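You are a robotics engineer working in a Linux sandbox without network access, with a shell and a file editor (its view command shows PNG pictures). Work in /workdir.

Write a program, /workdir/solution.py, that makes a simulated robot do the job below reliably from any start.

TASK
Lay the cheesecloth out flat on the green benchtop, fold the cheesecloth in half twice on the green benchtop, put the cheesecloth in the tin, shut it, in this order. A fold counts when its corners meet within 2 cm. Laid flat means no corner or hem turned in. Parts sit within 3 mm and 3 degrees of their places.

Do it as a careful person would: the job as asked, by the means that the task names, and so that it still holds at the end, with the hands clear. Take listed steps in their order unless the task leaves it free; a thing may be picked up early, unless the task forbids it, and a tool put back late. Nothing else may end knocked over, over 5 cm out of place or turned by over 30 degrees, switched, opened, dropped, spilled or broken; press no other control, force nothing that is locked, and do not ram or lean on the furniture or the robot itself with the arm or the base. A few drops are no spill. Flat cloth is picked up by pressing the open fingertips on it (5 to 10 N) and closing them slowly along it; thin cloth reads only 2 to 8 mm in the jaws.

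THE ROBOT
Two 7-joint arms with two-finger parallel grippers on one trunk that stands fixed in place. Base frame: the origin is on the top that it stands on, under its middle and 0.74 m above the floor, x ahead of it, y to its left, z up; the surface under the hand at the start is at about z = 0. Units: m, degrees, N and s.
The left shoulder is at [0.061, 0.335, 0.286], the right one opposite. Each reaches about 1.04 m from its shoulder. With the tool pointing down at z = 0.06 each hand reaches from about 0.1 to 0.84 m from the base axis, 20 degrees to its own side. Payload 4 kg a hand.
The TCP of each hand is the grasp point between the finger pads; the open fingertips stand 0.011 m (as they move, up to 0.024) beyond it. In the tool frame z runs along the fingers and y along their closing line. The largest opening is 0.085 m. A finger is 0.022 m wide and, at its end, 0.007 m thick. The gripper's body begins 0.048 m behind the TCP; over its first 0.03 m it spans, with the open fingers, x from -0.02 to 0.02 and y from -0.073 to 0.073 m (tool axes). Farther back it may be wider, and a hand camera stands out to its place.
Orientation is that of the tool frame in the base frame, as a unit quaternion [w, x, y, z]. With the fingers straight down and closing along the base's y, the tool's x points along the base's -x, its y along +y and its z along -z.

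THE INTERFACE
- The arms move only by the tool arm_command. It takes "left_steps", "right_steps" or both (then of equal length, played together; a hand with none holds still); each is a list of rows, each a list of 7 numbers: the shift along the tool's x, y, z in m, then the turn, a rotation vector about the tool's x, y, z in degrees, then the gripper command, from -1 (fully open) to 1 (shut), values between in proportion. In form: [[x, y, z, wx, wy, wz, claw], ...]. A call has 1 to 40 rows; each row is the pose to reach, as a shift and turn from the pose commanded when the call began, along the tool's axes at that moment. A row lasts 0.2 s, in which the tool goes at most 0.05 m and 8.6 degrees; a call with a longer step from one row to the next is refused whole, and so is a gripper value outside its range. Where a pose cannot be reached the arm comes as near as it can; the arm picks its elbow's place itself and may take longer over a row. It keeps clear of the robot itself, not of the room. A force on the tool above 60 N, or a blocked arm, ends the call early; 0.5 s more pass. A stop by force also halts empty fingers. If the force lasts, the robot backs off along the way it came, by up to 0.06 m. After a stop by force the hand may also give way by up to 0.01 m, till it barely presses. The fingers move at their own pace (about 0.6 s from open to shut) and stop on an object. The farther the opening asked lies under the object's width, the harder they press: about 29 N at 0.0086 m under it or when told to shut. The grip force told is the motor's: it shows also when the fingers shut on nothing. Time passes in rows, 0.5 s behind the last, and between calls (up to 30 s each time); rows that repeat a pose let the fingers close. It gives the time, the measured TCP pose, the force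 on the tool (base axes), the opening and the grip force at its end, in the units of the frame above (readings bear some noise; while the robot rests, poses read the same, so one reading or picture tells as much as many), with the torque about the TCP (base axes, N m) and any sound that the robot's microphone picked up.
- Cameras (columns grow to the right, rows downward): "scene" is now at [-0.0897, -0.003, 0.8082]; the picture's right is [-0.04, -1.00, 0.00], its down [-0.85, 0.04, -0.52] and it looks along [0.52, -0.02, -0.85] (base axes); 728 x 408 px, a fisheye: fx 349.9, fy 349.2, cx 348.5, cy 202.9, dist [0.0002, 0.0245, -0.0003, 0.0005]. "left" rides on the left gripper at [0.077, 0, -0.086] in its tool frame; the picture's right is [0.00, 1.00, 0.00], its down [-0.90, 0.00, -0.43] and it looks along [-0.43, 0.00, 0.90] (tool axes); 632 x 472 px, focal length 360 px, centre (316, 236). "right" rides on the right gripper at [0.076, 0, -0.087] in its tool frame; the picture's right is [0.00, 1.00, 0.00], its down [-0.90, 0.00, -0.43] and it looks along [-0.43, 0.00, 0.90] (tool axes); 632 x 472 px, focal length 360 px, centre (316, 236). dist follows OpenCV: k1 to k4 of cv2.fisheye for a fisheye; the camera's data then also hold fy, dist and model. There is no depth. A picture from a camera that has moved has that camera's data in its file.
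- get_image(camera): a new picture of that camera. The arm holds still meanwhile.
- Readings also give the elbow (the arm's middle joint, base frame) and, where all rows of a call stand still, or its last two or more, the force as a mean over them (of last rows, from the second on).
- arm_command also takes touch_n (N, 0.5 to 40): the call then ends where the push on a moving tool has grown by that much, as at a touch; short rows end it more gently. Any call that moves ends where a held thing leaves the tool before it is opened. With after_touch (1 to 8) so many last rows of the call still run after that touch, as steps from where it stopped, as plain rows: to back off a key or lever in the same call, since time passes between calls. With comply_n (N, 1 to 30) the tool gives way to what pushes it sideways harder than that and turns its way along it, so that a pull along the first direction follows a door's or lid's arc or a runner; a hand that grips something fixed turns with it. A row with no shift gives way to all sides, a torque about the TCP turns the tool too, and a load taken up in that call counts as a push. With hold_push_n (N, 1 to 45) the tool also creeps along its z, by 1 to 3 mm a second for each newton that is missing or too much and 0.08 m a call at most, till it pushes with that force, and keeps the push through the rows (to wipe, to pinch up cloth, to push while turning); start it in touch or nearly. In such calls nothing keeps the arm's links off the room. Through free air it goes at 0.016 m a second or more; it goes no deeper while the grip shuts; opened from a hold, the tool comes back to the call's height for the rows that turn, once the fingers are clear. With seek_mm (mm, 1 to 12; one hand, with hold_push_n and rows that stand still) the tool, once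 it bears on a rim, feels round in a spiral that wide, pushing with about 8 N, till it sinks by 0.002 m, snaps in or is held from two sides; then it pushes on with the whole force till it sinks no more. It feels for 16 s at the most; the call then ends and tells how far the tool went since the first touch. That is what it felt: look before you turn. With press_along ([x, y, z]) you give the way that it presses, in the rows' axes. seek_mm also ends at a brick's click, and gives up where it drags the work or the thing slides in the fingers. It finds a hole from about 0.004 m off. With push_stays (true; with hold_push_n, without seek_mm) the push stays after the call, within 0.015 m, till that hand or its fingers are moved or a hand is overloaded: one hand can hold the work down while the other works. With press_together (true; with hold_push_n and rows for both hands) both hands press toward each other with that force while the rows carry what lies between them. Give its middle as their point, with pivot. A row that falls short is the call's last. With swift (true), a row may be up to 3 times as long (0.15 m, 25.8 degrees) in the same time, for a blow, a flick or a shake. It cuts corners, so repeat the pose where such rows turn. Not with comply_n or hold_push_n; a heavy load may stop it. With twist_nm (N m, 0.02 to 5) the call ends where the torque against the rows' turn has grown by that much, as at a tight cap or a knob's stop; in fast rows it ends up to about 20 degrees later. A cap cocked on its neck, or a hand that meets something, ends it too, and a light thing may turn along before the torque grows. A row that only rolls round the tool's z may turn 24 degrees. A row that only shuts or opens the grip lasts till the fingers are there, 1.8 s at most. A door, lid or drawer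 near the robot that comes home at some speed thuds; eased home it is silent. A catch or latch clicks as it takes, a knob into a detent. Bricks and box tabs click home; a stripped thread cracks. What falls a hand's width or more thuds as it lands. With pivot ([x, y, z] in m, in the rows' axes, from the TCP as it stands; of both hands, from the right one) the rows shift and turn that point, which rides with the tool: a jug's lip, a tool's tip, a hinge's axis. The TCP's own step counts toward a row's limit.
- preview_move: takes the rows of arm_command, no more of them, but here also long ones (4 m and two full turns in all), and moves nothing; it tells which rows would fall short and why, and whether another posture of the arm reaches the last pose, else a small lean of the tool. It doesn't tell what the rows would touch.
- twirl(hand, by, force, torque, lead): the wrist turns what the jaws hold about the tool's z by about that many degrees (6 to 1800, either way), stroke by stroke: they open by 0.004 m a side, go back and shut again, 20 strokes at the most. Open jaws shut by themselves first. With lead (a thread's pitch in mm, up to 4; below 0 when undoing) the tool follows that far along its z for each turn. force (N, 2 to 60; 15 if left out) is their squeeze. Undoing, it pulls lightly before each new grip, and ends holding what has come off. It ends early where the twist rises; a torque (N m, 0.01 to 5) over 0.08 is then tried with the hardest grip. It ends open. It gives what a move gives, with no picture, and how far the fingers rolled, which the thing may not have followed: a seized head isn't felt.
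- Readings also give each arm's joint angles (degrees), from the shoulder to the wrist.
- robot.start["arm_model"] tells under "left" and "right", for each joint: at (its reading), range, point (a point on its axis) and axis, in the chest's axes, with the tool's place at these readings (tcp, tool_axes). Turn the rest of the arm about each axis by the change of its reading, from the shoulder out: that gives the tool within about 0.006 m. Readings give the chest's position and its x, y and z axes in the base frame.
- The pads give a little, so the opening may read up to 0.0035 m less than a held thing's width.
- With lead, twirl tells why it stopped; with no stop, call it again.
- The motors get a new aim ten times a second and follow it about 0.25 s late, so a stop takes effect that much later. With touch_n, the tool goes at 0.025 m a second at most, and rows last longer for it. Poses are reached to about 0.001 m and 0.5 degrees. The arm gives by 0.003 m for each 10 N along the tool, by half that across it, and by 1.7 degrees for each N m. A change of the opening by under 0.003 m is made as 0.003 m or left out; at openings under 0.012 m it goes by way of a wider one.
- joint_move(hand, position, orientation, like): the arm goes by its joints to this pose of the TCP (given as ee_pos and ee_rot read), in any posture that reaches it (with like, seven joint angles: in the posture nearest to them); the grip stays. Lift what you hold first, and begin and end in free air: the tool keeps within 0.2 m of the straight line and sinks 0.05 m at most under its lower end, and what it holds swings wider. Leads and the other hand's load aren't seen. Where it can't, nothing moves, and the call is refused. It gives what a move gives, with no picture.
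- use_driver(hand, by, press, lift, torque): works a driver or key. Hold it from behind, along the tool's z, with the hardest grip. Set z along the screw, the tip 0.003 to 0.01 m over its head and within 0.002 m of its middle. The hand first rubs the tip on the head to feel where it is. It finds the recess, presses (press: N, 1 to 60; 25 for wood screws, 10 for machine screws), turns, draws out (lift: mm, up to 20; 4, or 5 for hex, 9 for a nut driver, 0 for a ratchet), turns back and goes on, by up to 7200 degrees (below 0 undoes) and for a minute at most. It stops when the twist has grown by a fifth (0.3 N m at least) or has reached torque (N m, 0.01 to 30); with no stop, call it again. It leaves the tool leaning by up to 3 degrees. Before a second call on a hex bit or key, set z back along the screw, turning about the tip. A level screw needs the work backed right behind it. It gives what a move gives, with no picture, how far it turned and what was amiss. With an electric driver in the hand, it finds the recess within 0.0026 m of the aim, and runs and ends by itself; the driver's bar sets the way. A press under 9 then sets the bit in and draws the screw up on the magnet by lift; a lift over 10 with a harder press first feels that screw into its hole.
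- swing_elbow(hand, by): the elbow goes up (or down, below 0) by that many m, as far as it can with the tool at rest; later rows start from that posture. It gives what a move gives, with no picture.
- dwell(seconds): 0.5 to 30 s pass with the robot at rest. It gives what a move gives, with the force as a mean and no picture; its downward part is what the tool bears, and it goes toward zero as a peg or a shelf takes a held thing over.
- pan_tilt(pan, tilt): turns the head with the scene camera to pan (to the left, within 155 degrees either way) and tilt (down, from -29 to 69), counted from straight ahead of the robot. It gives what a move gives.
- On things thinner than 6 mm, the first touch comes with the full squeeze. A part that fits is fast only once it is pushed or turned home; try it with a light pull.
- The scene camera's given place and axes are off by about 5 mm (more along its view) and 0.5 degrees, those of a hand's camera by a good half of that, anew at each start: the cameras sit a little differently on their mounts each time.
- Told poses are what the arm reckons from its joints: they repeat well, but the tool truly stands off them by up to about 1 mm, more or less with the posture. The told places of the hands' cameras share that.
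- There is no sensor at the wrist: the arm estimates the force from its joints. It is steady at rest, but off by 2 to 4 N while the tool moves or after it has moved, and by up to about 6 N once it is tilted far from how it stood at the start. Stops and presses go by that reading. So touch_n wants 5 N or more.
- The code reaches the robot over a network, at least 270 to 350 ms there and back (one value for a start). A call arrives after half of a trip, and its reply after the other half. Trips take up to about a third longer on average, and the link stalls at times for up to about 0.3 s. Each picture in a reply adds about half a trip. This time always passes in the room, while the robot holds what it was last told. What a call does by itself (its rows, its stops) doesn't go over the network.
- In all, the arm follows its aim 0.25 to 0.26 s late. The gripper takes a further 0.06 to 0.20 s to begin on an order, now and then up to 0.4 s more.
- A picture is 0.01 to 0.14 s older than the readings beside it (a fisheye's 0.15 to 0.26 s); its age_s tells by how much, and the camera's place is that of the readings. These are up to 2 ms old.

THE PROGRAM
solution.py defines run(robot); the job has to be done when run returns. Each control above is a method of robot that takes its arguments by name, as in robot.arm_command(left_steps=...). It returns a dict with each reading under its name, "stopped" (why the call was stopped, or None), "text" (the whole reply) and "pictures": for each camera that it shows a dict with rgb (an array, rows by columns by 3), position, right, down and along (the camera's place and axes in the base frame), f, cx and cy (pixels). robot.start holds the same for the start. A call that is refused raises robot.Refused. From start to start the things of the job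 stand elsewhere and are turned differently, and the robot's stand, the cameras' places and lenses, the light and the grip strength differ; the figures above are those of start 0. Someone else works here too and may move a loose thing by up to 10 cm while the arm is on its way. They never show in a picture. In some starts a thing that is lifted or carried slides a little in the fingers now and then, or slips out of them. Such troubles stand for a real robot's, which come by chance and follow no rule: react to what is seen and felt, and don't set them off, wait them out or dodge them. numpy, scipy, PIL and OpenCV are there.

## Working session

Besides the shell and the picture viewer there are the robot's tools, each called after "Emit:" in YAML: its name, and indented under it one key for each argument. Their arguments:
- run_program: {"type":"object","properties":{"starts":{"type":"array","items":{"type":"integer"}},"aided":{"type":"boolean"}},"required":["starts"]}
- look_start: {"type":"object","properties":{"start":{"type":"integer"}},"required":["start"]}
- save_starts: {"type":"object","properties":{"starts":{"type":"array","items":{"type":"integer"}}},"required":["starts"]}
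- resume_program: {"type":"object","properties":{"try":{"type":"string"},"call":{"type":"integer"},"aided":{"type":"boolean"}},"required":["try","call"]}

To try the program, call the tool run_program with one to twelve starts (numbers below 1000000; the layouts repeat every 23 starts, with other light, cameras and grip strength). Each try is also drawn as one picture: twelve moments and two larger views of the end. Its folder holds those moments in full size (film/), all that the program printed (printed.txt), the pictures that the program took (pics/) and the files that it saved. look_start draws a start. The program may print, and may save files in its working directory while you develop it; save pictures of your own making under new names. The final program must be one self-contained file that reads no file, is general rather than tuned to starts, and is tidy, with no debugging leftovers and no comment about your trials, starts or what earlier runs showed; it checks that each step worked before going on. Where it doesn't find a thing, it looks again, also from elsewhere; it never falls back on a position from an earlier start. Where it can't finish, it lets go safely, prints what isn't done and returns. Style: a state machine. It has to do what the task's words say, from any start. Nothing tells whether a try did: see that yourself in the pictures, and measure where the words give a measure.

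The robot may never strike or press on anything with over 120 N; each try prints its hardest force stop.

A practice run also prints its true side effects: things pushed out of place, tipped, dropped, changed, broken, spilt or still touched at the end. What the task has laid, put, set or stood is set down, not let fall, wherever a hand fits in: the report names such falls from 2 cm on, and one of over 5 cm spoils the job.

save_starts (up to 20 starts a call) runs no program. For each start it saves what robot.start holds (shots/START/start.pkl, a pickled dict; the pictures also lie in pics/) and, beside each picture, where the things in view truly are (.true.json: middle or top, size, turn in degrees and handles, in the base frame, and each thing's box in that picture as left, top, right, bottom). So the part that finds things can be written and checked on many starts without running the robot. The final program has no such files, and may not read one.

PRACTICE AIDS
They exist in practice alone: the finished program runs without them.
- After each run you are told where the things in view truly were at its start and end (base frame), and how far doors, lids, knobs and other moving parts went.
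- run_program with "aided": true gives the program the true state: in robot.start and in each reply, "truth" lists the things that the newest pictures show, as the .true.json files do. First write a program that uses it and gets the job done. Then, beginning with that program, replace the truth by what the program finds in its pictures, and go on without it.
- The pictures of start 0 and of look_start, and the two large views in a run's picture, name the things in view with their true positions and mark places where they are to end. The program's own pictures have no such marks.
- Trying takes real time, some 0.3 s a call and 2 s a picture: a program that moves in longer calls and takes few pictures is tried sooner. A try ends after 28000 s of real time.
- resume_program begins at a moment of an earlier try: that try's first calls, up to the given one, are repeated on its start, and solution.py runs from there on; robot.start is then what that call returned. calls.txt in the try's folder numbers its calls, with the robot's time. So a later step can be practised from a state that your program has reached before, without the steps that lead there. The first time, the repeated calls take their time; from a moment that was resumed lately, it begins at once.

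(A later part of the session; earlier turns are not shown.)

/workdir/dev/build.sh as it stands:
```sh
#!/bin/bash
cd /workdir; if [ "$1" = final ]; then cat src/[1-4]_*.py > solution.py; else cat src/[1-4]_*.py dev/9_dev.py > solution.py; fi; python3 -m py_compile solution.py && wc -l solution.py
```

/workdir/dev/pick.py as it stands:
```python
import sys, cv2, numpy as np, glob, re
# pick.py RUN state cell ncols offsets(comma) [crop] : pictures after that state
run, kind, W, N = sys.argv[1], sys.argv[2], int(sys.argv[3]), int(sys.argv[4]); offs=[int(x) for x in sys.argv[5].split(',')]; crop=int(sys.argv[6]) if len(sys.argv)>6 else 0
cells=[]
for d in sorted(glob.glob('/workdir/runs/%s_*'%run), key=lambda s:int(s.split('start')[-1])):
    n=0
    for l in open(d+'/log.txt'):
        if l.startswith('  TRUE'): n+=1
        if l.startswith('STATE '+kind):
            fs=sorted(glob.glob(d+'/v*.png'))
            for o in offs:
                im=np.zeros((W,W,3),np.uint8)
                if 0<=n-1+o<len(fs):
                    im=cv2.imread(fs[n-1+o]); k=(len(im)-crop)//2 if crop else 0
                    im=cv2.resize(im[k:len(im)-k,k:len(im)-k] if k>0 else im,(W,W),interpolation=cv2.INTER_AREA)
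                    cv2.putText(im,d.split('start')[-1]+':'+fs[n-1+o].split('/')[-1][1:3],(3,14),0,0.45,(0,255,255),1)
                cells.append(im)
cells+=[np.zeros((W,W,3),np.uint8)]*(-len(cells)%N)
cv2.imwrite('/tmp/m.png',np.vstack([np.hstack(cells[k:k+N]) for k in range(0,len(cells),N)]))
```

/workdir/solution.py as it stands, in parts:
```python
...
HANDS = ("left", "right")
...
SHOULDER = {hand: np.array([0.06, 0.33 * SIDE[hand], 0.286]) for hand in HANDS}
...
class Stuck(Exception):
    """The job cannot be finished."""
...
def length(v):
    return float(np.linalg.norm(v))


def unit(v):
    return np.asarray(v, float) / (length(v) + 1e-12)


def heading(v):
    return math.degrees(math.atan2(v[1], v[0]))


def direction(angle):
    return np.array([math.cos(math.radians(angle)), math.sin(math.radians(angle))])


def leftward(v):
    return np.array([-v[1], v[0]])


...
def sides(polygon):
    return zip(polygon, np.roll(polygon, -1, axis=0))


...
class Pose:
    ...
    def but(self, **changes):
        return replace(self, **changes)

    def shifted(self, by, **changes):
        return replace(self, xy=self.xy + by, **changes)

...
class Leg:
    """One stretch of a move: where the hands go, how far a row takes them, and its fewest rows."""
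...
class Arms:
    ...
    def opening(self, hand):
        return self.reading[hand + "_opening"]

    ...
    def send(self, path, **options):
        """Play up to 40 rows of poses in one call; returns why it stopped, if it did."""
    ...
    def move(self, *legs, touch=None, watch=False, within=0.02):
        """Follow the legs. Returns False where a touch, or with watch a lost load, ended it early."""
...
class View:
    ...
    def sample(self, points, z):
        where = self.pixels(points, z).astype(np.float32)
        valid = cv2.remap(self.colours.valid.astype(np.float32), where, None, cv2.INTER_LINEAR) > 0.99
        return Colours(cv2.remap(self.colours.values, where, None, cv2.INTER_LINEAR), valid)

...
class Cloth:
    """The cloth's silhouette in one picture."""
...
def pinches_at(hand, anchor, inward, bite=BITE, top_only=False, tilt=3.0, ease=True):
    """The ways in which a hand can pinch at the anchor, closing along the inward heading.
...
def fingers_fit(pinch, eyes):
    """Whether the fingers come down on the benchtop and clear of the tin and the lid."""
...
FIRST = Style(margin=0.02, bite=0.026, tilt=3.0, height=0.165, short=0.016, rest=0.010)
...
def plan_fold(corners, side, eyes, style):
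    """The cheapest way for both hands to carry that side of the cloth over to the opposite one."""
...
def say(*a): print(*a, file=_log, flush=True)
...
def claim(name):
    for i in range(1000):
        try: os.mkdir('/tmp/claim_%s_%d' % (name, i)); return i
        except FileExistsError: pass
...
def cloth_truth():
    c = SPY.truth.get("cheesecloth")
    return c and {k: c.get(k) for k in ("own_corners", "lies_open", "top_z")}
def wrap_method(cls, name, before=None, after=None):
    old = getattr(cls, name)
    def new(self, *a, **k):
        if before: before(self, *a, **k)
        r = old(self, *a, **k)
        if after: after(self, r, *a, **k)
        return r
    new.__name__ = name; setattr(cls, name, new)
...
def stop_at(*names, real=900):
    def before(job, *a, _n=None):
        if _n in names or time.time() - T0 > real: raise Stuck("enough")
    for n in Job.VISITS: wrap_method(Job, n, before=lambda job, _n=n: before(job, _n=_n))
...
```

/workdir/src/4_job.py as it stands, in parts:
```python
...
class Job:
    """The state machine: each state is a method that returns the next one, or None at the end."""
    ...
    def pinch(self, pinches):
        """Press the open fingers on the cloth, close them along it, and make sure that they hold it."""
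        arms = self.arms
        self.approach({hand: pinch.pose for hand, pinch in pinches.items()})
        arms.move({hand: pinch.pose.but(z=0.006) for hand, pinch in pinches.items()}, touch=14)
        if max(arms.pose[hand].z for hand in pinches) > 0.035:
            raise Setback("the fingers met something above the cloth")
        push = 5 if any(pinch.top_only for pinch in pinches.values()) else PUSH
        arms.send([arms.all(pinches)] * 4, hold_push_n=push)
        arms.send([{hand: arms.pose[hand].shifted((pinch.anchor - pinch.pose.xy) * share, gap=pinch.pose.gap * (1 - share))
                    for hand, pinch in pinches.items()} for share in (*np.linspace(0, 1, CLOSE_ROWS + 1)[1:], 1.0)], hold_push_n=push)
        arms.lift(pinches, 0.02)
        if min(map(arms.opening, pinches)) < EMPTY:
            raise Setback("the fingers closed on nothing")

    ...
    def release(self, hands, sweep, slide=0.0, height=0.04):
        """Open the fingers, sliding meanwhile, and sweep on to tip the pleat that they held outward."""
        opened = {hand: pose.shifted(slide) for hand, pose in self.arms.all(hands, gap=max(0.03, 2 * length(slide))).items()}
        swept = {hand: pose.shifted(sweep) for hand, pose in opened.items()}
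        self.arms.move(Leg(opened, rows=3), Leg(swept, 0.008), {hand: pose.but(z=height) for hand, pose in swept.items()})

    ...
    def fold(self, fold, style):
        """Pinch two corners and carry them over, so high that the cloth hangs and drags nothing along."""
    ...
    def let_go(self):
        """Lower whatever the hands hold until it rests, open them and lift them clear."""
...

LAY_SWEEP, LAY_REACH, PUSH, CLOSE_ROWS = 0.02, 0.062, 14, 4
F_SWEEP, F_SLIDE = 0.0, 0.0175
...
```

```bash
cd /workdir; ls runs/072_start8 runs/072_start8/pics | head -60; tail -40 runs/072_start8/log.txt | cut -c1-250; grep -n -A12 "STATE make_room" runs/072_start3/log.txt | cut -c1-260 | head -90
```

```text
runs/072_start8:
c01.pkl
c02.pkl
c03.pkl
c04.pkl
c05.pkl
calls.txt
film
film.png
log.txt
pics
printed.txt
solution.py
v01_cloth.png
v02_cloth.png
v03_cloth.png
v04_cloth.png
v05_cloth.png

runs/072_start8/pics:
000_left.json
000_left.png
000_right.json
000_right.png
000_scene.json
000_scene.png
006_scene.json
006_scene.png
008_scene.json
008_scene.png
011_left.json
011_left.png
013_left.json
013_left.png
016_left.json
016_left.png
019_left.json
019_left.png
022_left.json
022_left.png
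034_scene.json
034_scene.png
036_scene.json
036_scene.png
038_left.json
038_left.png
041_left.json
041_left.png
056_left.json
056_left.png
080_left.json
080_left.png
102_left.json
102_left.png
115_left.json
115_left.png
139_left.json
139_left.png
  RELEASED {"own_corners": [[0.346, -0.189, 0.003], [0.595, 0.06, 0.018], [0.603, 0.054, 0.012], [0.346, -0.185, 0.002]], "lies_open": 0.51, "top_z": 0.018}
STATE inspect t=229.2 real=336
    #87 t=233.2 rows=16   ('l', [0.364, 0.03, 0.401], [0.0, -1.0, -2.0], 0.0848, [77, 6, 37]) ('r', [0.404, -0.492, 0.244], [1.0, 0.0, -0.0], 0.0853, [-33, 14, -9])
    #88 joint_move {'hand': 'left', 'position': [0.364, 0.032, 0.399], 'orientation': [0.039, 0.927, -0.359, 0.102], 'like': [44.864, 6.144, 0.0, 84.5, 0.0, 76.867, -2.499]}
    #89 get_image {'camera': 'left'}
  SHAPE area 0.0647 whole True sides [0.1815, 0.3567, 0.1761, 0.3642] blunt [0.002, 0.004, 0.001, 0.002] wavy 0.0038 creases 190 corners [[0.221, -0.064], [0.347, -0.194], [0.606, 0.051], [0.489, 0.182]]
  TRUE {"own_corners": [[0.346, -0.189, 0.003], [0.595, 0.06, 0.018], [0.603, 0.054, 0.012], [0.346, -0.185, 0.002]], "lies_open": 0.51, "top_z": 0.018}
STATE press t=236.1 real=344
    #90 t=240.7 rows=14   ('l', [0.585, 0.051, 0.153], [-2.0, 1.0, 0.0], 0.0, [22, 47, -13]) ('r', [0.405, -0.49, 0.244], [1.0, -1.0, -1.0], 0.0853, [-32, 14, -9])
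    #91 t=241.9 rows=2   ('l', [0.585, 0.051, 0.089], [-2.0, 0.0, -0.0], 0.0, [22, 51, -12]) ('r', [0.404, -0.491, 0.243], [1.0, -1.0, 0.0], 0.0853, [-32, 14, -9])
    #92 t=244.3 rows=7   ('l', [0.587, 0.051, 0.038], [-1.0, -1.0, 4.0], 0.0, [22, 55, -12])
    #93 t=246.8 rows=8 {'hold_push_n': 14}  ('l', [0.588, 0.051, 0.026], [-5.0, 2.0, 14.0], 0.0, [22, 56, -12])
    #94 t=248.1 rows=2   ('l', [0.586, 0.052, 0.067], [-1.0, 0.0, -2.0], 0.0, [21, 53, -13])
  PATTED {"own_corners": [[0.346, -0.189, 0.003], [0.597, 0.057, 0.015], [0.602, 0.056, 0.011], [0.346, -0.185, 0.002]], "lies_open": 0.51, "top_z": 0.015}
    #95 t=253.2 rows=21   ('l', [0.404, 0.49, 0.244], [-0.0, 0.0, -0.0], 0.0853, [-7, 14, 22]) ('r', [0.348, -0.172, 0.155], [2.0, -1.0, -0.0], 0.0, [5, 18, -30])
    #96 t=254.6 rows=2   ('l', [0.406, 0.49, 0.243], [-1.0, 1.0, 0.0], 0.0853, [-7, 14, 22]) ('r', [0.347, -0.174, 0.089], [0.0, -0.0, 2.0], 0.0, [10, 26, -24])
    #97 t=256.8 rows=7   ('r', [0.349, -0.174, 0.036], [1.0, -0.0, 2.0], 0.0, [16, 34, -16])
    #98 t=259.3 rows=8 {'hold_push_n': 14}  ('r', [0.348, -0.173, 0.026], [-3.0, -1.0, 13.0], 0.0, [18, 35, -15])
    #99 t=260.5 rows=2   ('r', [0.349, -0.173, 0.072], [0.0, -1.0, -1.0], 0.0, [12, 28, -21])
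  PATTED {"own_corners": [[0.346, -0.189, 0.003], [0.597, 0.057, 0.015], [0.602, 0.056, 0.011], [0.346, -0.185, 0.001]], "lies_open": 0.51, "top_z": 0.015}
  VARY fold_again {'F_SWEEP': 0.025, 'F_SLIDE': 0.0}
STATE fold_again t=260.5 real=381
  PINCH [('left', [0.255, -0.055], 43, -227, [-14.0, 11.0], 0.0, False), ('right', [0.358, -0.161], 43, -227, [10.0, -15.0], 0.0, False)]
    #100 t=265.4 rows=19   ('l', [0.233, -0.062, 0.154], [0.0, 0.0, -0.0], 0.0376, [76, 19, 3]) ('r', [0.348, -0.18, 0.153], [1.0, -2.0, -1.0], 0.0367, [2, 20, -12])
    #101 t=266.6 rows=2   ('l', [0.236, -0.063, 0.088], [0.0, 0.0, 0.0], 0.0376, [80, 28, 9]) ('r', [0.348, -0.18, 0.088], [0.0, -1.0, 0.0], 0.0367, [2, 29, -12])
    #102 t=269.9 rows=2 {'touch_n': 14}  ('l', [0.236, -0.062, 0.029], [0.0, -1.0, 1.0], 0.0376, [85, 38, 16]) ('r', [0.348, -0.181, 0.029], [0.0, -1.0, 2.0], 0.0367, [0, 38, -15])
    #103 t=271.6 rows=4 {'hold_push_n': 14}  ('l', [0.236, -0.065, 0.025], [-5.0, 4.0, 12.0], 0.0389, [83, 38, 14]) ('r', [0.349, -0.18, 0.026], [3.0, -3.0, 12.0], 0.0376, [1, 39, -14])
    #104 t=273.5 rows=5 {'hold_push_n': 14}  ('l', [0.251, -0.055, 0.027], [-1.0, -1.0, 13.0], 0.0044, [82, 38, 16]) ('r', [0.361, -0.166, 0.028], [-3.0, -7.0, 14.0], 0.0027, [3, 39, -14])
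    #105 t=274.7 rows=1   ('l', [0.251, -0.052, 0.041], [0.0, -1.0, 1.0], 0.0044, [80, 35, 13]) ('r', [0.361, -0.166, 0.042], [0.0, -1.0, -0.0], 0.0027, [3, 37, -14])
    #106 t=280.9 rows=26   ('l', [0.48, 0.162, 0.04], [-1.0, -0.0, 0.0], 0.0044, [2, 38, -18]) ('r', [0.585, 0.044, 0.039], [1.0, -2.0, 0.0], 0.0027, [25, 64, -5])
  HELD {"own_corners": [[0.587, 0.042, 0.013], [0.594, 0.055, 0.007], [0.597, 0.055, 0.004], [0.396, 0.076, 0.021]], "lies_open": 0.24, "top_z": 0.036}
    #107 t=283.9 rows=8   ('l', [0.498, 0.18, 0.063], [0.0, 1.0, -0.0], 0.0304, [-4, 36, -23]) ('r', [0.604, 0.061, 0.064], [2.0, -2.0, -1.0], 0.0296, [26, 67, -4])
  RELEASED {"own_corners": [[0.61, 0.06, 0.018], [0.595, 0.055, 0.005], [0.598, 0.055, 0.003], [0.398, 0.081, 0.02]], "lies_open": 0.27, "top_z": 0.033}
STATE inspect t=283.9 real=464
    #108 t=288.7 rows=20   ('l', [0.441, 0.017, 0.319], [-0.0, 1.0, 1.0], 0.0853, [44, 25, -4]) ('r', [0.404, -0.491, 0.246], [1.0, -1.0, -1.0], 0.0853, [-29, 14, -5])
    #109 get_image {'camera': 'left'}
  SHAPE area 0.0347 whole True sides [0.1817, 0.1948, 0.1852, 0.1902] blunt [0.002, 0.009, 0.004, 0.01] wavy 0.0096 creases 2144 corners [[0.356, 0.07], [0.475, -0.067], [0.62, 0.064], [0.494, 0.2]]
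  TRUE {"own_corners": [[0.61, 0.06, 0.018], [0.595, 0.055, 0.005], [0.598, 0.055, 0.003], [0.398, 0.081, 0.02]], "lies_open": 0.27, "top_z": 0.033}
PRINT Stopped, as enough. Not done: lay the cloth flat, fold it once, fold it again, put it in the tin, shut the tin.
END t=288.7 real=470 {"own_corners": [[0.61, 0.06, 0.018], [0.595, 0.055, 0.005], [0.598, 0.055, 0.003], [0.398, 0.081, 0.02]], "lies_open": 0.27, "top_z": 0.033} {'name': 'blue tin lid', 'centre': [0.395, 0.544, 0.022], 'size': [0.248, 0.248, 0.043]
17:STATE make_room t=36.7 real=29
18-    #15 t=45.3 rows=23   ('l', [0.221, -0.059, 0.331], [-1.0, -3.0, 1.0], 0.0851, [43, 13, -19]) ('r', [0.404, -0.491, 0.244], [2.0, 2.0, 0.0], 0.0851, [-34, 14, -11])
19-    #16 get_image {'camera': 'left'}
20-  BOX lid left [0.1931, -0.0983] z 0.0110 tilt 0.00 ('err', [0.1, -0.3], 0.29, 'true', [0.193, -0.098, 0.022], 0)
21-    #17 t=49.2 rows=12   ('l', [0.194, -0.099, 0.153], [1.0, -2.0, 1.0], 0.0752, [71, 28, -2])
22-    #18 t=50.5 rows=2   ('l', [0.192, -0.098, 0.082], [-1.0, -0.0, 1.0], 0.0752, [72, 35, -2])
23-    #19 t=53.0 rows=2 {'touch_n': 14}  ('l', [0.193, -0.098, 0.04], [-2.0, -1.0, 0.0], 0.0752, [72, 40, -2])
24-    #20 t=54.8 rows=3   ('l', [0.193, -0.099, 0.04], [-1.0, -2.0, -1.0], 0.0, [71, 40, -2])
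25-PRINT make_room: the knob is not between the fingers
26-    #21 t=56.4 rows=2   ('l', [0.193, -0.099, 0.04], [-1.0, -2.0, -1.0], 0.0299, [71, 40, -2])
27-    #22 t=58.0 rows=3   ('l', [0.193, -0.099, 0.154], [1.0, -2.0, 0.0], 0.0299, [70, 28, -3])
28-STATE survey t=58.0 real=47
29-    #23 t=64.6 rows=25   ('l', [0.223, 0.674, 0.245], [1.0, 0.0, 2.0], 0.0851, [-35, 15, 38]) ('r', [0.22, -0.674, 0.245], [2.0, 1.0, 0.0], 0.0851, [-62, 13, 4])
--
37:STATE make_room t=73.7 real=60
38-    #30 t=83.2 rows=23   ('l', [0.198, -0.132, 0.33], [-0.0, -1.0, 1.0], 0.0851, [53, 20, -20]) ('r', [0.404, -0.491, 0.245], [3.0, 1.0, 1.0], 0.0851, [-34, 14, -12])
39-    #31 get_image {'camera': 'left'}
40-  BOX lid left [0.1689, -0.1724] z 0.0110 tilt 0.00 ('err', [-0.1, -0.4], 0.53, 'true', [0.169, -0.172, 0.022], 0)
41-    #32 t=86.6 rows=9   ('l', [0.169, -0.172, 0.154], [-0.0, -1.0, 1.0], 0.0752, [75, 36, -4])
42-    #33 t=88.0 rows=2   ('l', [0.168, -0.173, 0.082], [-0.0, -2.0, -1.0], 0.0752, [75, 42, -4])
43-    #34 t=90.7 rows=2 {'touch_n': 14}  ('l', [0.169, -0.172, 0.04], [-1.0, -0.0, 1.0], 0.0752, [75, 46, -4])
44-    #35 t=92.8 rows=3   ('l', [0.169, -0.172, 0.04], [0.0, 1.0, 1.0], 0.0357, [76, 46, -4])
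45-    #36 t=99.0 rows=24  stopped in row 9 (left hand): the arm was blocked (hand on something o ('l', [0.105, -0.171, 0.06], [1.0, 1.0, 0.0], 0.0357, [55, 86, -97])
46-PRINT make_room: a move was stopped: stopped in row 9 (left hand): the arm was blocked (hand on something outside); the commanded pose is now the measured one
47-    #37 t=100.0 rows=1   ('l', [0.105, -0.171, 0.06], [1.0, -1.0, 0.0], 0.0357, [55, 86, -97])
48-    #38 t=101.9 rows=1 {'touch_n': 14} stopped in row 1 (left hand): the force on the tool changed by as much ('l', [0.107, -0.169, 0.047], [1.0, 2.0, -1.0], 0.0363, [54, 86, -94])
49-    #39 t=103.3 rows=2   ('l', [0.105, -0.172, 0.047], [-1.0, -0.0, -0.0], 0.0667, [55, 86, -94])
--
62:STATE make_room t=125.3 real=104
63-    #50 t=134.6 rows=21   ('l', [0.126, -0.116, 0.327], [-1.0, -0.0, 0.0], 0.0851, [36, 20, -57]) ('r', [0.404, -0.491, 0.245], [2.0, 1.0, -0.0], 0.0851, [-32, 14, -9])
64-    #51 joint_move {'hand': 'left', 'position': [0.125, -0.115, 0.33], 'orientation': [-0.092, -0.534, 0.838, -0.058], 'like': [76.313, 12.182, 0.0, 89.853, 0.0, 68.358, 38.687]}
65-    #52 get_image {'camera': 'left'}
66-  BOX lid left [0.1102, -0.1642] z 0.0110 tilt 0.00 ('err', [0.2, -0.2], 0.28, 'true', [0.11, -0.164, 0.022], 0)
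67-    #53 t=141.8 rows=11   ('l', [0.11, -0.164, 0.154], [-0.0, -2.0, 0.0], 0.0752, [91, 34, 11])
68-    #54 t=143.8 rows=2   ('l', [0.109, -0.164, 0.082], [0.0, -2.0, 1.0], 0.0752, [90, 40, 9])
69-    #55 t=146.3 rows=2 {'touch_n': 14}  ('l', [0.11, -0.164, 0.041], [1.0, 0.0, 3.0], 0.0752, [89, 44, 8])
70-    #56 t=148.1 rows=3   ('l', [0.11, -0.164, 0.039], [0.0, -1.0, 2.0], 0.0357, [89, 44, 8])
71-    #57 t=153.9 rows=21  stopped in row 6 (left hand): the held thing left the tool; the comman ('l', [0.006, -0.158, 0.056], [-0.0, -2.0, 0.0], 0.0, [58, 80, -90])
72-PRINT make_room: the load slipped out of the fingers
73-    #58 t=155.6 rows=2   ('l', [0.006, -0.158, 0.056], [-0.0, -2.0, -0.0], 0.0299, [58, 80, -90])
74-    #59 t=157.8 rows=3   ('l', [0.006, -0.157, 0.153], [2.0, -2.0, 1.0], 0.0299, [59, 72, -96])
--
86:STATE make_room t=179.0 real=150
87-    #69 t=187.7 rows=21   ('l', [0.122, -0.112, 0.33], [-1.0, -1.0, 0.0], 0.0851, [36, 20, -56]) ('r', [0.404, -0.49, 0.244], [0.0, 0.0, -0.0], 0.0851, [-31, 14, -7])
88-    #70 joint_move {'hand': 'left', 'position': [0.125, -0.115, 0.33], 'orientation': [-0.092, -0.534, 0.838, -0.058], 'like': [76.313, 12.182, 0.0, 89.853, 0.0, 68.358, 38.687]}
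89-    #71 get_image {'camera': 'left'}
90-  BOX lid left [0.1111, -0.1643] z 0.0110 tilt 0.00 ('err', [0.1, -0.3], -0.24, 'true', [0.111, -0.164, 0.022], 0)
91-    #72 t=194.7 rows=11   ('l', [0.112, -0.165, 0.153], [-2.0, -2.0, 1.0], 0.0752, [90, 34, 10])
92-    #73 t=196.7 rows=2   ('l', [0.111, -0.164, 0.084], [0.0, -2.0, 0.0], 0.0752, [90, 40, 9])
93-    #74 t=199.3 rows=2 {'touch_n': 14}  ('l', [0.111, -0.164, 0.04], [-1.0, -2.0, 0.0], 0.0752, [89, 44, 8])
94-    #75 t=202.2 rows=3   ('l', [0.111, -0.165, 0.04], [-1.0, 0.0, 5.0], 0.0357, [89, 44, 8])
95-    #76 t=208.1 rows=21  stopped in row 6 (left hand): the held thing left the tool; the comman ('l', [0.004, -0.156, 0.053], [1.0, -1.0, 2.0], 0.0, [59, 81, -90])
96-PRINT make_room: the load slipped out of the fingers
97-    #77 t=210.5 rows=2   ('l', [0.004, -0.156, 0.054], [0.0, -0.0, 2.0], 0.0299, [59, 80, -90])
98-    #78 t=212.1 rows=3   ('l', [0.003, -0.156, 0.155], [1.0, -1.0, -0.0], 0.0299, [59, 72, -97])
--
110:STATE make_room t=235.7 real=201
111-    #88 t=245.2 rows=21   ('l', [0.13, -0.119, 0.329], [-1.0, -1.0, 1.0], 0.0851, [36, 22, -56]) ('r', [0.405, -0.49, 0.244], [1.0, 0.0, -1.0], 0.0851, [-29, 14, -5])
112-    #89 joint_move {'hand': 'left', 'position': [0.13, -0.118, 0.33], 'orientation': [-0.094, -0.497, 0.861, -0.054], 'like': [75.161, 13.137, 0.0, 88.611, 0.0, 69.571, 44.839]}
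113-    #90 get_image {'camera': 'left'}
114-  BOX lid left [0.1086, -0.1627] z 0.0110 tilt 0.00 ('err', [-0.4, -0.7], -0.02, 'true', [0.109, -0.162, 0.022], 0)
115-    #91 t=252.7 rows=12   ('l', [0.108, -0.163, 0.154], [-1.0, -1.0, 1.0], 0.0752, [91, 34, 11])
116-    #92 t=253.9 rows=2   ('l', [0.108, -0.164, 0.082], [-2.0, -1.0, 1.0], 0.0752, [90, 40, 10])
117-    #93 t=256.4 rows=2 {'touch_n': 14}  ('l', [0.109, -0.162, 0.04], [-0.0, -1.0, 1.0], 0.0752, [90, 44, 8])
118-    #94 t=258.5 rows=3   ('l', [0.109, -0.163, 0.041], [-0.0, -1.0, 1.0], 0.0357, [89, 44, 8])
119-    #95 t=264.1 rows=21  stopped in row 6 (left hand): the held thing left the tool; the comman ('l', [0.003, -0.155, 0.056], [-0.0, -0.0, -0.0], 0.0, [59, 80, -90])
120-PRINT make_room: the load slipped out of the fingers
121-    #96 t=266.0 rows=2   ('l', [0.004, -0.155, 0.055], [1.0, -1.0, 0.0], 0.0299, [59, 80, -89])
122-    #97 t=267.6 rows=3   ('l', [0.003, -0.155, 0.154], [-0.0, -1.0, 0.0], 0.0299, [59, 71, -96])
--
134:STATE make_room t=289.8 real=252
135-    #107 t=299.1 rows=21   ('l', [0.128, -0.113, 0.333], [-1.0, -1.0, 1.0], 0.0851, [35, 20, -57]) ('r', [0.404, -0.491, 0.244], [2.0, 1.0, -1.0], 0.0851, [-28, 14, -3])
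136-    #108 joint_move {'hand': 'left', 'position': [0.13, -0.114, 0.33], 'orientation': [-0.094, -0.497, 0.861, -0.054], 'like': [75.014, 12.622, 0.0, 89.283, 0.0, 69.44, 44.986]}
137-    #109 get_image {'camera': 'left'}
138-  BOX lid left [0.1087, -0.1602] z 0.0110 tilt 0.00 ('err', [0.7, -0.2], 0.13, 'true', [0.108, -0.16, 0.022], 0)
139-    #110 t=307.3 rows=12   ('l', [0.108, -0.16, 0.154], [-0.0, 1.0, 0.0], 0.0752, [91, 33, 10])
140-    #111 t=308.6 rows=2   ('l', [0.109, -0.161, 0.082], [0.0, -1.0, 1.0], 0.0752, [90, 40, 9])
141-    #112 t=311.1 rows=2 {'touch_n': 14}  ('l', [0.108, -0.16, 0.04], [0.0, -1.0, 4.0], 0.0752, [89, 44, 8])
142-    #113 t=313.0 rows=3   ('l', [0.109, -0.16, 0.04], [2.0, -2.0, 1.0], 0.0357, [90, 44, 8])
143-    #114 t=318.9 rows=21  stopped in row 6 (left hand): the held thing left the tool; the comman ('l', [0.005, -0.154, 0.056], [-1.0, 0.0, 1.0], 0.0, [58, 80, -90])
144-PRINT make_room: the load slipped out of the fingers
145-    #115 t=320.5 rows=2   ('l', [0.005, -0.154, 0.056], [-1.0, 0.0, 1.0], 0.0299, [58, 80, -90])
146-    #116 t=322.1 rows=3   ('l', [0.005, -0.154, 0.154], [0.0, -1.0, 1.0], 0.0299, [58, 71, -96])
```

```bash
cd /workdir; python3 dev/pick.py 071 fold_again 330 4 1 300; python3 dev/tr.py 071 | grep -n "F2" | cut -c1-100
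```

```text
2:    F1 o1.9,1.7 [p2,10 c5] press p3,10 p3,10 F2 o3.1 [K22/22 c476] press K22/22 stow o4.8 h:K28/23
4:    F1 o2.1,1.6 [p3,2 c3] press p3,3 p3,3 F2 o4.8 [K17/17 c134] press K17/17 stow o3.7 h:K47/41 r:
6:    F1 o2.0,2.0 [p3,7 c78] press p4,7 p3,7 F2 o6.8 [K18/18 c617] press K18/18 stow o3.5 h:K43/41 r
8:    F1 o2.1,2.1 [p7,6 c0] press p7,6 p7,6 F2 o2.3 [K31/27 c1422] unfold [28%] s [66%] s t=488.1 EN
10:    F1 o1.5,1.5 [p18,10 c3] press p18,10 p18,11 F2 o2.8 [27% c2524] brush [K20/20 c2229] brush [K
12:    F1 o1.6,2.0 [p3,6 c0] press p3,6 p4,6 F2 o2.7 [K21/21 c2268] unfold [p28,51] s t=443.4 END 45
14:    F1 o1.7,1.7 [p9,3 c156] press p9,3 p9,2 F2 o3.1 [K30/30 c1058] brush [K57/56 c1717] unfold [p
17:    F1 o2.1,2.1 [p11,5 c255] press p11,5 p11,5 F2 o2.1 [32% c3133] unfold <unfold: empty> [31%] s
19:    F1 o2.0,2.3 [p17,7 c0] press p12,6 p12,6 F2 o2.6 [K87/87 c488] press K87/87 stow o6.9 h:K25/2
22:    F1 o2.0,2.0 [p6,4 c0] press p6,2 p6,2 F2 o2.7 t=485.9 END 31%
24:    F1 o1.5,1.5 [p22,18 c64] press p21,18 p21,19 F2 o4.0 [K29/29 c271] press K30/30 stow o4.5 h:K
```

View /tmp/m.png

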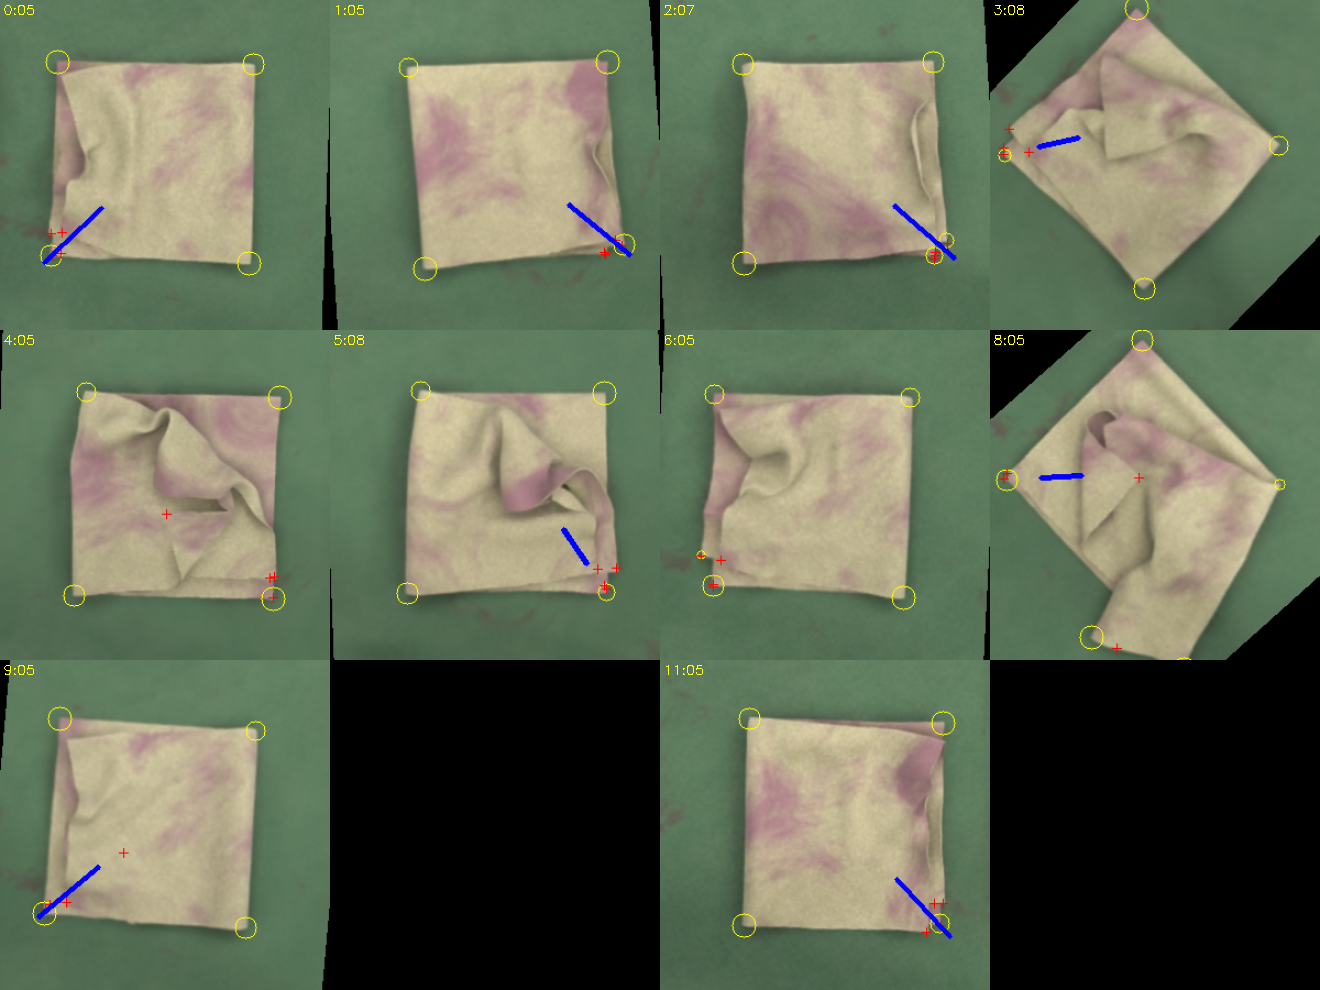

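```bash
cd /workdir; python3 - <<'E'
import re
p='src/4_job.py'; s=open(p).read()
s=s.replace("""        arms.send([{hand: arms.pose[hand].shifted((pinch.anchor - pinch.pose.xy) * share, gap=pinch.pose.gap * (1 - share))
""","""        arms.send([{hand: arms.pose[hand].shifted((pinch.anchor - pinch.pose.xy) * share, gap=pinch.pose.gap * (1 - share),
                                                  lean=arms.pose[hand].lean - ROCK * share ** 2 * direction(pinch.inward))
""")
s=s.replace("LAY_SWEEP, LAY_REACH, PUSH, CLOSE_ROWS = 0.02, 0.062, 14, 4","LAY_SWEEP, LAY_REACH, PUSH, CLOSE_ROWS, ROCK = 0.02, 0.062, 14, 4, 0")
open(p,'w').write(s)
E
cat > dev/variant.py <<'E'
_k = claim("b73")
VARS = [dict(tilt=3, bite=.034, PUSH=14, CLOSE_ROWS=4, ROCK=0), dict(tilt=3, bite=.034, PUSH=14, CLOSE_ROWS=4, ROCK=9), dict(tilt=3, bite=.034, PUSH=14, CLOSE_ROWS=10, ROCK=0),
        dict(tilt=6, bite=.034, PUSH=14, CLOSE_ROWS=4, ROCK=6), dict(tilt=3, bite=.046, PUSH=14, CLOSE_ROWS=5, ROCK=5), dict(tilt=3, bite=.034, PUSH=26, CLOSE_ROWS=4, ROCK=0), dict(tilt=3, bite=.034, PUSH=7, CLOSE_ROWS=4, ROCK=5)]
def fold_once(self):
    mode = _k % 3; FIRST.margin = (0.02, 0.045, 0.045)[mode]
    folds = [plan_fold(self.corners, side, self.eyes, FIRST) for side in range(4)]
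    back = lambda f: f.across @ direction(self.place.yaw)
    f = min(folds, key=lambda f: f.cost + (5 * abs(back(f)) if mode == 2 else 5 * (1 + back(f))))
    say("  VARY fold_once", dict(margin=FIRST.margin, back=round(back(f))))
    return self.fold(f, FIRST)
def press(self):
    arms = self.arms; c = self.corners; loose = self.folds[0]; tests = []
    for a, b in sides(c):
        n = leftward(unit(b - a))
        if length(b - a) < 0.25:
            a, b = (a, b) if (a - b) @ loose > 0 else (b, a)
            tests += [(0, "end", a + 0.04 * unit(b - a), n), (1, "mid", a + 0.105 * unit(b - a), n)]
        elif n @ loose < 0: tests += [(2, "long", a + s * (b - a), n) for s in (0.3, 0.5, 0.7)]
    for i, (_, kind, edge, n) in enumerate(sorted(tests, key=lambda t: t[0])):
        v = (_k + i) % len(VARS); V = VARS[v]; globals().update(V)
        edge = min(self.cloth.outline, key=lambda p: abs((p - edge) @ leftward(n)) + 0.1 * abs((p - edge) @ n))
        opts = [(p.cost + 0.1 * length(p.pose.lean) + length(edge - SHOULDER[h][:2]), h, p) for h in HANDS for p in pinches_at(h, edge + V["bite"] * n, heading(n), V["bite"], tilt=V["tilt"]) if p.cost < 1 and fingers_fit(p, self.eyes)]
        if not opts: continue
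        _, h, p = min(opts, key=lambda o: o[0])
        try:
            self.pinch({h: p}); o = arms.opening(h); held = arms.pose[h]
            arms.move(Leg({h: held.shifted(0.02 * n, z=0.042)}, 0.012))
            view = self.eyes.view(h); pts = np.array([[edge + a * n + b * leftward(n) for a in np.arange(0.004, 0.013, 0.002)] for b in np.arange(-0.008, 0.009, 0.002)])
            seen = view.sample(pts, 0.0)
            say("  LAB", v, kind, h, "lean %d" % abs(np.dot(p.pose.lean, leftward(n))), "o %.1f %.1f green %.2f valid %.2f pic %d" % (1000 * o, 1000 * arms.opening(h), seen.green.mean(), seen.valid.mean(), SPY.n), json.dumps(cloth_truth()))
            arms.move(Leg({h: held.but(xy=p.anchor - 0.008 * n, z=0.01)}, 0.012))
            self.release([h], -0.02 * n, 0 * n)
        except Setback as e:
            say("  LAB", v, kind, h, "lean 0 o 0 0 green 0 valid 0", e); self.let_go()
    raise Stuck("enough")
Job.fold_once, Job.press = fold_once, press
for _n in ("fold_once", "press"): wrap_method(Job, _n, before=lambda job, _n=_n: say("STATE", _n, "t=%.1f" % SPY.t))
_flaws = Cloth.flaws
Cloth.flaws = lambda s, c: _flaws(s, c) if s.area > 0.08 else []
stop_at("bring_lid", "unfold", "take_out", "brush", real=700)
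E
dev/build.sh; python3 -c "import ast;ast.parse(open('solution.py').read())"
```

```text
1862 solution.py
```

Emit:
run_program:
  starts: [0,1,4,5,9,11,12,13,14,17,19,22]
  aided: true

```text
start 0: the program ran to its end; ended at 305 s after 129 calls; force stops 0; side effects: none; picture: runs/073_start0/film.png
truly, at the start (base frame, m): cheesecloth middle [0.363, -0.005, 0.021], its own corners [[0.33, -0.099, 0.001], [0.294, 0.02, 0.001], [0.263, 0.051, 0.03], [0.48, -0.039, 0.001]], 25% lying open; green benchtop top [0.28, -0.05, 0.0], turned -90.0 degrees; cloth tin top [0.351, 0.32, 0.004], turned 64.0 degrees; tin middle [0.351, 0.32, 0.023], turned 64.0 degrees; blue tin lid middle [0.354, -0.369, 0.022], turned -25.0 degrees
truly, at the end (base frame, m): cheesecloth middle [0.302, -0.099, 0.005], its own corners [[0.231, -0.225, 0.001], [0.239, 0.076, 0.001], [0.205, 0.059, 0.004], [0.221, -0.268, 0.02]], 48% lying open; green benchtop top [0.28, -0.05, 0.0], turned -90.0 degrees; cloth tin top [0.351, 0.32, 0.004], turned 64.0 degrees; tin middle [0.351, 0.32, 0.023], turned 64.0 degrees; blue tin lid middle [0.361, -0.46, 0.022], turned 0.0 degrees

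start 1: the program ran to its end; ended at 411 s after 170 calls; force stops 0; side effects: none; picture: runs/073_start1/film.png
truly, at the start (base frame, m): cheesecloth middle [0.416, -0.023, 0.02], its own corners [[0.339, -0.086, 0.001], [0.355, 0.043, 0.001], [0.379, 0.076, 0.038], [0.511, -0.107, 0.001]], 27% lying open; green benchtop top [0.28, -0.05, 0.0], turned -90.0 degrees; cloth tin top [0.3, 0.342, 0.004], turned -75.0 degrees; tin middle [0.3, 0.342, 0.023], turned -75.0 degrees; blue tin lid middle [0.43, -0.336, 0.022], turned 11.0 degrees
truly, at the end (base frame, m): cheesecloth middle [0.299, -0.04, 0.004], its own corners [[0.2, -0.165, 0.001], [0.232, 0.137, 0.001], [0.235, 0.111, 0.005], [0.207, -0.169, 0.003]], 47% lying open; green benchtop top [0.28, -0.05, 0.0], turned -90.0 degrees; cloth tin top [0.3, 0.342, 0.004], turned -75.0 degrees; tin middle [0.3, 0.342, 0.023], turned -75.0 degrees; blue tin lid middle [0.433, -0.451, 0.022], turned 1.0 degrees

start 4: the program ran to its end; ended at 339 s after 150 calls; force stops 0; side effects: none; picture: runs/073_start4/film.png
truly, at the start (base frame, m): cheesecloth middle [0.474, -0.049, 0.021], its own corners [[0.415, -0.137, 0.001], [0.412, -0.01, 0.001], [0.412, 0.079, 0.007], [0.553, -0.136, 0.002]], 29% lying open; green benchtop top [0.28, -0.05, 0.0], turned -90.0 degrees; cloth tin top [0.433, 0.358, 0.004], turned 179.0 degrees; tin middle [0.433, 0.358, 0.023], turned 179.0 degrees; blue tin lid middle [0.324, -0.34, 0.022], turned 112.0 degrees
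truly, at the end (base frame, m): cheesecloth middle [0.407, 0.09, 0.005], its own corners [[0.562, 0.178, 0.01], [0.57, 0.164, 0.01], [0.269, 0.185, 0.002], [0.264, 0.186, 0.021]], 45% lying open; green benchtop top [0.28, -0.05, 0.0], turned -90.0 degrees; cloth tin top [0.433, 0.358, 0.004], turned 179.0 degrees; tin middle [0.433, 0.358, 0.023], turned 179.0 degrees; blue tin lid middle [0.323, -0.399, 0.022], turned 91.0 degrees

start 5: the program ran to its end; ended at 358 s after 146 calls; force stops 0; side effects: none; picture: runs/073_start5/film.png
truly, at the start (base frame, m): cheesecloth middle [0.413, 0.042, 0.019], its own corners [[0.349, -0.036, 0.001], [0.357, 0.082, 0.001], [0.363, 0.103, 0.026], [0.517, -0.047, 0.001]], 27% lying open; green benchtop top [0.23, 0.0, 0.0], turned -90.0 degrees; cloth tin top [0.345, 0.309, 0.004], turned 10.0 degrees; tin middle [0.345, 0.309, 0.023], turned 10.0 degrees; blue tin lid middle [0.323, -0.327, 0.022], turned 78.0 degrees
truly, at the end (base frame, m): cheesecloth middle [0.276, -0.061, 0.002], its own corners [[0.189, -0.23, 0.025], [0.191, 0.114, 0.001], [0.196, 0.117, 0.001], [0.193, -0.233, 0.012]], 51% lying open; green benchtop top [0.23, 0.0, 0.0], turned -90.0 degrees; cloth tin top [0.345, 0.309, 0.004], turned 10.0 degrees; tin middle [0.345, 0.309, 0.023], turned 10.0 degrees; blue tin lid middle [0.35, -0.455, 0.022], turned 90.0 degrees

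start 9: the program ran to its end; ended at 340 s after 146 calls; force stops 1, the hardest at 60 N; side effects: none; picture: runs/073_start9/film.png
truly, at the start (base frame, m): cheesecloth middle [0.466, -0.089, 0.02], its own corners [[0.385, -0.145, 0.001], [0.417, -0.026, 0.001], [0.441, 0.015, 0.042], [0.51, -0.183, 0.001]], 24% lying open; green benchtop top [0.28, -0.05, 0.0], turned -90.0 degrees; cloth tin top [0.42, 0.331, 0.004], turned 64.0 degrees; tin middle [0.42, 0.331, 0.023], turned 64.0 degrees; blue tin lid middle [0.35, -0.44, 0.022], turned -51.0 degrees
truly, at the end (base frame, m): cheesecloth middle [0.295, -0.081, 0.004], its own corners [[0.19, -0.22, 0.001], [0.224, 0.092, 0.002], [0.223, 0.094, 0.006], [0.191, -0.225, 0.001]], 48% lying open; green benchtop top [0.28, -0.05, 0.0], turned -90.0 degrees; cloth tin top [0.42, 0.331, 0.004], turned 64.0 degrees; tin middle [0.42, 0.331, 0.023], turned 64.0 degrees; blue tin lid middle [0.338, -0.475, 0.022], turned -91.0 degrees

start 11: the program ran to its end; ended at 348 s after 144 calls; force stops 0; side effects: none; picture: runs/073_start11/film.png
truly, at the start (base frame, m): cheesecloth middle [0.429, 0.009, 0.021], its own corners [[0.347, -0.05, 0.001], [0.359, 0.076, 0.001], [0.39, 0.068, 0.042], [0.477, -0.09, 0.001]], 24% lying open; green benchtop top [0.28, -0.05, 0.0], turned -90.0 degrees; cloth tin top [0.39, 0.426, 0.004], turned 6.0 degrees; tin middle [0.39, 0.426, 0.023], turned 6.0 degrees; blue tin lid middle [0.314, -0.289, 0.022], turned -175.0 degrees
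truly, at the end (base frame, m): cheesecloth middle [0.402, 0.137, 0.006], its own corners [[0.259, 0.179, 0.001], [0.301, 0.19, 0.001], [0.562, 0.225, 0.009], [0.55, 0.211, 0.007]], 42% lying open; green benchtop top [0.28, -0.05, 0.0], turned -90.0 degrees; cloth tin top [0.39, 0.426, 0.004], turned 6.0 degrees; tin middle [0.39, 0.426, 0.023], turned 6.0 degrees; blue tin lid middle [0.34, -0.354, 0.022], turned 179.0 degrees

start 12: the program ran to its end; ended at 350 s after 145 calls; force stops 0; side effects: none; picture: runs/073_start12/film.png
truly, at the start (base frame, m): cheesecloth middle [0.428, -0.002, 0.019], its own corners [[0.353, -0.074, 0.001], [0.378, 0.052, 0.001], [0.392, 0.059, 0.016], [0.515, -0.099, 0.002]], 28% lying open; green benchtop top [0.28, -0.05, 0.0], turned -90.0 degrees; cloth tin top [0.293, 0.372, 0.004], turned -154.0 degrees; tin middle [0.293, 0.372, 0.023], turned -154.0 degrees; blue tin lid middle [0.354, -0.362, 0.022], turned -16.0 degrees
truly, at the end (base frame, m): cheesecloth middle [0.386, -0.15, 0.004], its own corners [[0.218, -0.219, 0.001], [0.23, -0.248, 0.003], [0.525, -0.262, 0.004], [0.555, -0.219, 0.013]], 49% lying open; green benchtop top [0.28, -0.05, 0.0], turned -90.0 degrees; cloth tin top [0.293, 0.372, 0.004], turned -154.0 degrees; tin middle [0.293, 0.372, 0.023], turned -154.0 degrees; blue tin lid middle [0.348, -0.425, 0.022], turned 0.0 degrees

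start 13: the program ran to its end; ended at 344 s after 146 calls; force stops 0; side effects: none; picture: runs/073_start13/film.png
truly, at the start (base frame, m): cheesecloth middle [0.127, 0.128, 0.019], its own corners [[0.205, 0.163, 0.001], [0.197, 0.058, 0.001], [0.171, 0.055, 0.038], [-0.001, 0.2, 0.001]], 27% lying open; green benchtop top [0.27, 0.1, 0.0], turned 90.0 degrees; cloth tin top [0.346, -0.271, 0.004], turned 81.0 degrees; tin middle [0.346, -0.271, 0.023], turned 81.0 degrees; blue tin lid middle [0.263, 0.35, 0.022], turned -98.0 degrees
truly, at the end (base frame, m): cheesecloth middle [0.295, 0.099, 0.005], its own corners [[0.215, 0.235, 0.006], [0.214, -0.063, 0.009], [0.2, -0.043, 0.001], [0.233, 0.272, 0.001]], 47% lying open; green benchtop top [0.27, 0.1, 0.0], turned 90.0 degrees; cloth tin top [0.346, -0.271, 0.004], turned 81.0 degrees; tin middle [0.346, -0.271, 0.023], turned 81.0 degrees; blue tin lid middle [0.299, 0.495, 0.022], turned -89.0 degrees

start 14: the program ran to its end; ended at 359 s after 143 calls; force stops 0; side effects: none; picture: runs/073_start14/film.png
truly, at the start (base frame, m): cheesecloth middle [0.439, -0.047, 0.022], its own corners [[0.401, -0.141, 0.001], [0.366, -0.021, 0.001], [0.364, 0.051, 0.039], [0.506, -0.102, 0.002]], 25% lying open; green benchtop top [0.28, -0.05, 0.0], turned -90.0 degrees; cloth tin top [0.33, 0.34, 0.004], turned 163.0 degrees; tin middle [0.33, 0.34, 0.023], turned 163.0 degrees; blue tin lid middle [0.358, -0.46, 0.022], turned -29.0 degrees
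truly, at the end (base frame, m): cheesecloth middle [0.311, -0.07, 0.004], its own corners [[0.224, -0.206, 0.001], [0.227, 0.094, 0.001], [0.227, 0.095, 0.003], [0.22, -0.228, 0.01]], 47% lying open; green benchtop top [0.28, -0.05, 0.0], turned -90.0 degrees; cloth tin top [0.33, 0.34, 0.004], turned 163.0 degrees; tin middle [0.33, 0.34, 0.023], turned 163.0 degrees; blue tin lid middle [0.358, -0.46, 0.022], turned -29.0 degrees

start 17: the program ran to its end; ended at 375 s after 160 calls; force stops 0; side effects: none; picture: runs/073_start17/film.png
truly, at the start (base frame, m): cheesecloth middle [0.475, 0.004, 0.021], its own corners [[0.417, -0.078, 0.001], [0.409, 0.041, 0.001], [0.44, 0.112, 0.049], [0.567, -0.079, 0.001]], 28% lying open; green benchtop top [0.28, -0.05, 0.0], turned -90.0 degrees; cloth tin top [0.368, 0.315, 0.004], turned -106.0 degrees; tin middle [0.368, 0.315, 0.023], turned -106.0 degrees; blue tin lid middle [0.429, -0.434, 0.022], turned 63.0 degrees
truly, at the end (base frame, m): cheesecloth middle [0.413, 0.021, 0.004], its own corners [[0.256, 0.119, 0.001], [0.234, 0.077, 0.001], [0.573, 0.108, 0.01], [0.559, 0.134, 0.001]], 48% lying open; green benchtop top [0.28, -0.05, 0.0], turned -90.0 degrees; cloth tin top [0.368, 0.315, 0.004], turned -106.0 degrees; tin middle [0.368, 0.315, 0.023], turned -106.0 degrees; blue tin lid middle [0.436, -0.463, 0.022], turned 90.0 degrees

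start 19: the program ran to its end; ended at 377 s after 158 calls; force stops 0; side effects: none; picture: runs/073_start19/film.png
truly, at the start (base frame, m): cheesecloth middle [0.406, -0.018, 0.02], its own corners [[0.323, -0.079, 0.001], [0.369, 0.035, 0.001], [0.383, 0.098, 0.041], [0.464, -0.122, 0.002]], 27% lying open; green benchtop top [0.28, -0.05, 0.0], turned -90.0 degrees; cloth tin top [0.471, 0.386, 0.004], turned -83.0 degrees; tin middle [0.471, 0.386, 0.023], turned -83.0 degrees; blue tin lid middle [0.35, -0.439, 0.022], turned -59.0 degrees
truly, at the end (base frame, m): cheesecloth middle [0.302, -0.003, 0.004], its own corners [[0.212, 0.163, 0.007], [0.229, -0.137, 0.001], [0.222, -0.171, 0.001], [0.218, 0.154, 0.021]], 48% lying open; green benchtop top [0.28, -0.05, 0.0], turned -90.0 degrees; cloth tin top [0.471, 0.386, 0.004], turned -83.0 degrees; tin middle [0.471, 0.386, 0.023], turned -83.0 degrees; blue tin lid middle [0.35, -0.439, 0.022], turned -59.0 degrees

start 22: the program ran to its end; ended at 384 s after 167 calls; force stops 0; side effects: none; picture: runs/073_start22/film.png
truly, at the start (base frame, m): cheesecloth middle [0.471, -0.02, 0.021], its own corners [[0.413, -0.109, 0.001], [0.409, 0.013, 0.001], [0.423, 0.021, 0.015], [0.581, -0.076, 0.001]], 27% lying open; green benchtop top [0.28, -0.05, 0.0], turned -90.0 degrees; cloth tin top [0.399, 0.313, 0.004], turned 4.0 degrees; tin middle [0.399, 0.313, 0.023], turned 4.0 degrees; blue tin lid middle [0.333, -0.323, 0.022], turned 62.0 degrees
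truly, at the end (base frame, m): cheesecloth middle [0.309, -0.061, 0.004], its own corners [[0.207, -0.22, 0.001], [0.265, 0.096, 0.001], [0.244, 0.116, 0.001], [0.213, -0.213, 0.004]], 47% lying open; green benchtop top [0.28, -0.05, 0.0], turned -90.0 degrees; cloth tin top [0.399, 0.313, 0.004], turned 4.0 degrees; tin middle [0.399, 0.313, 0.023], turned 4.0 degrees; blue tin lid middle [0.307, -0.449, 0.022], turned 90.0 degrees
```

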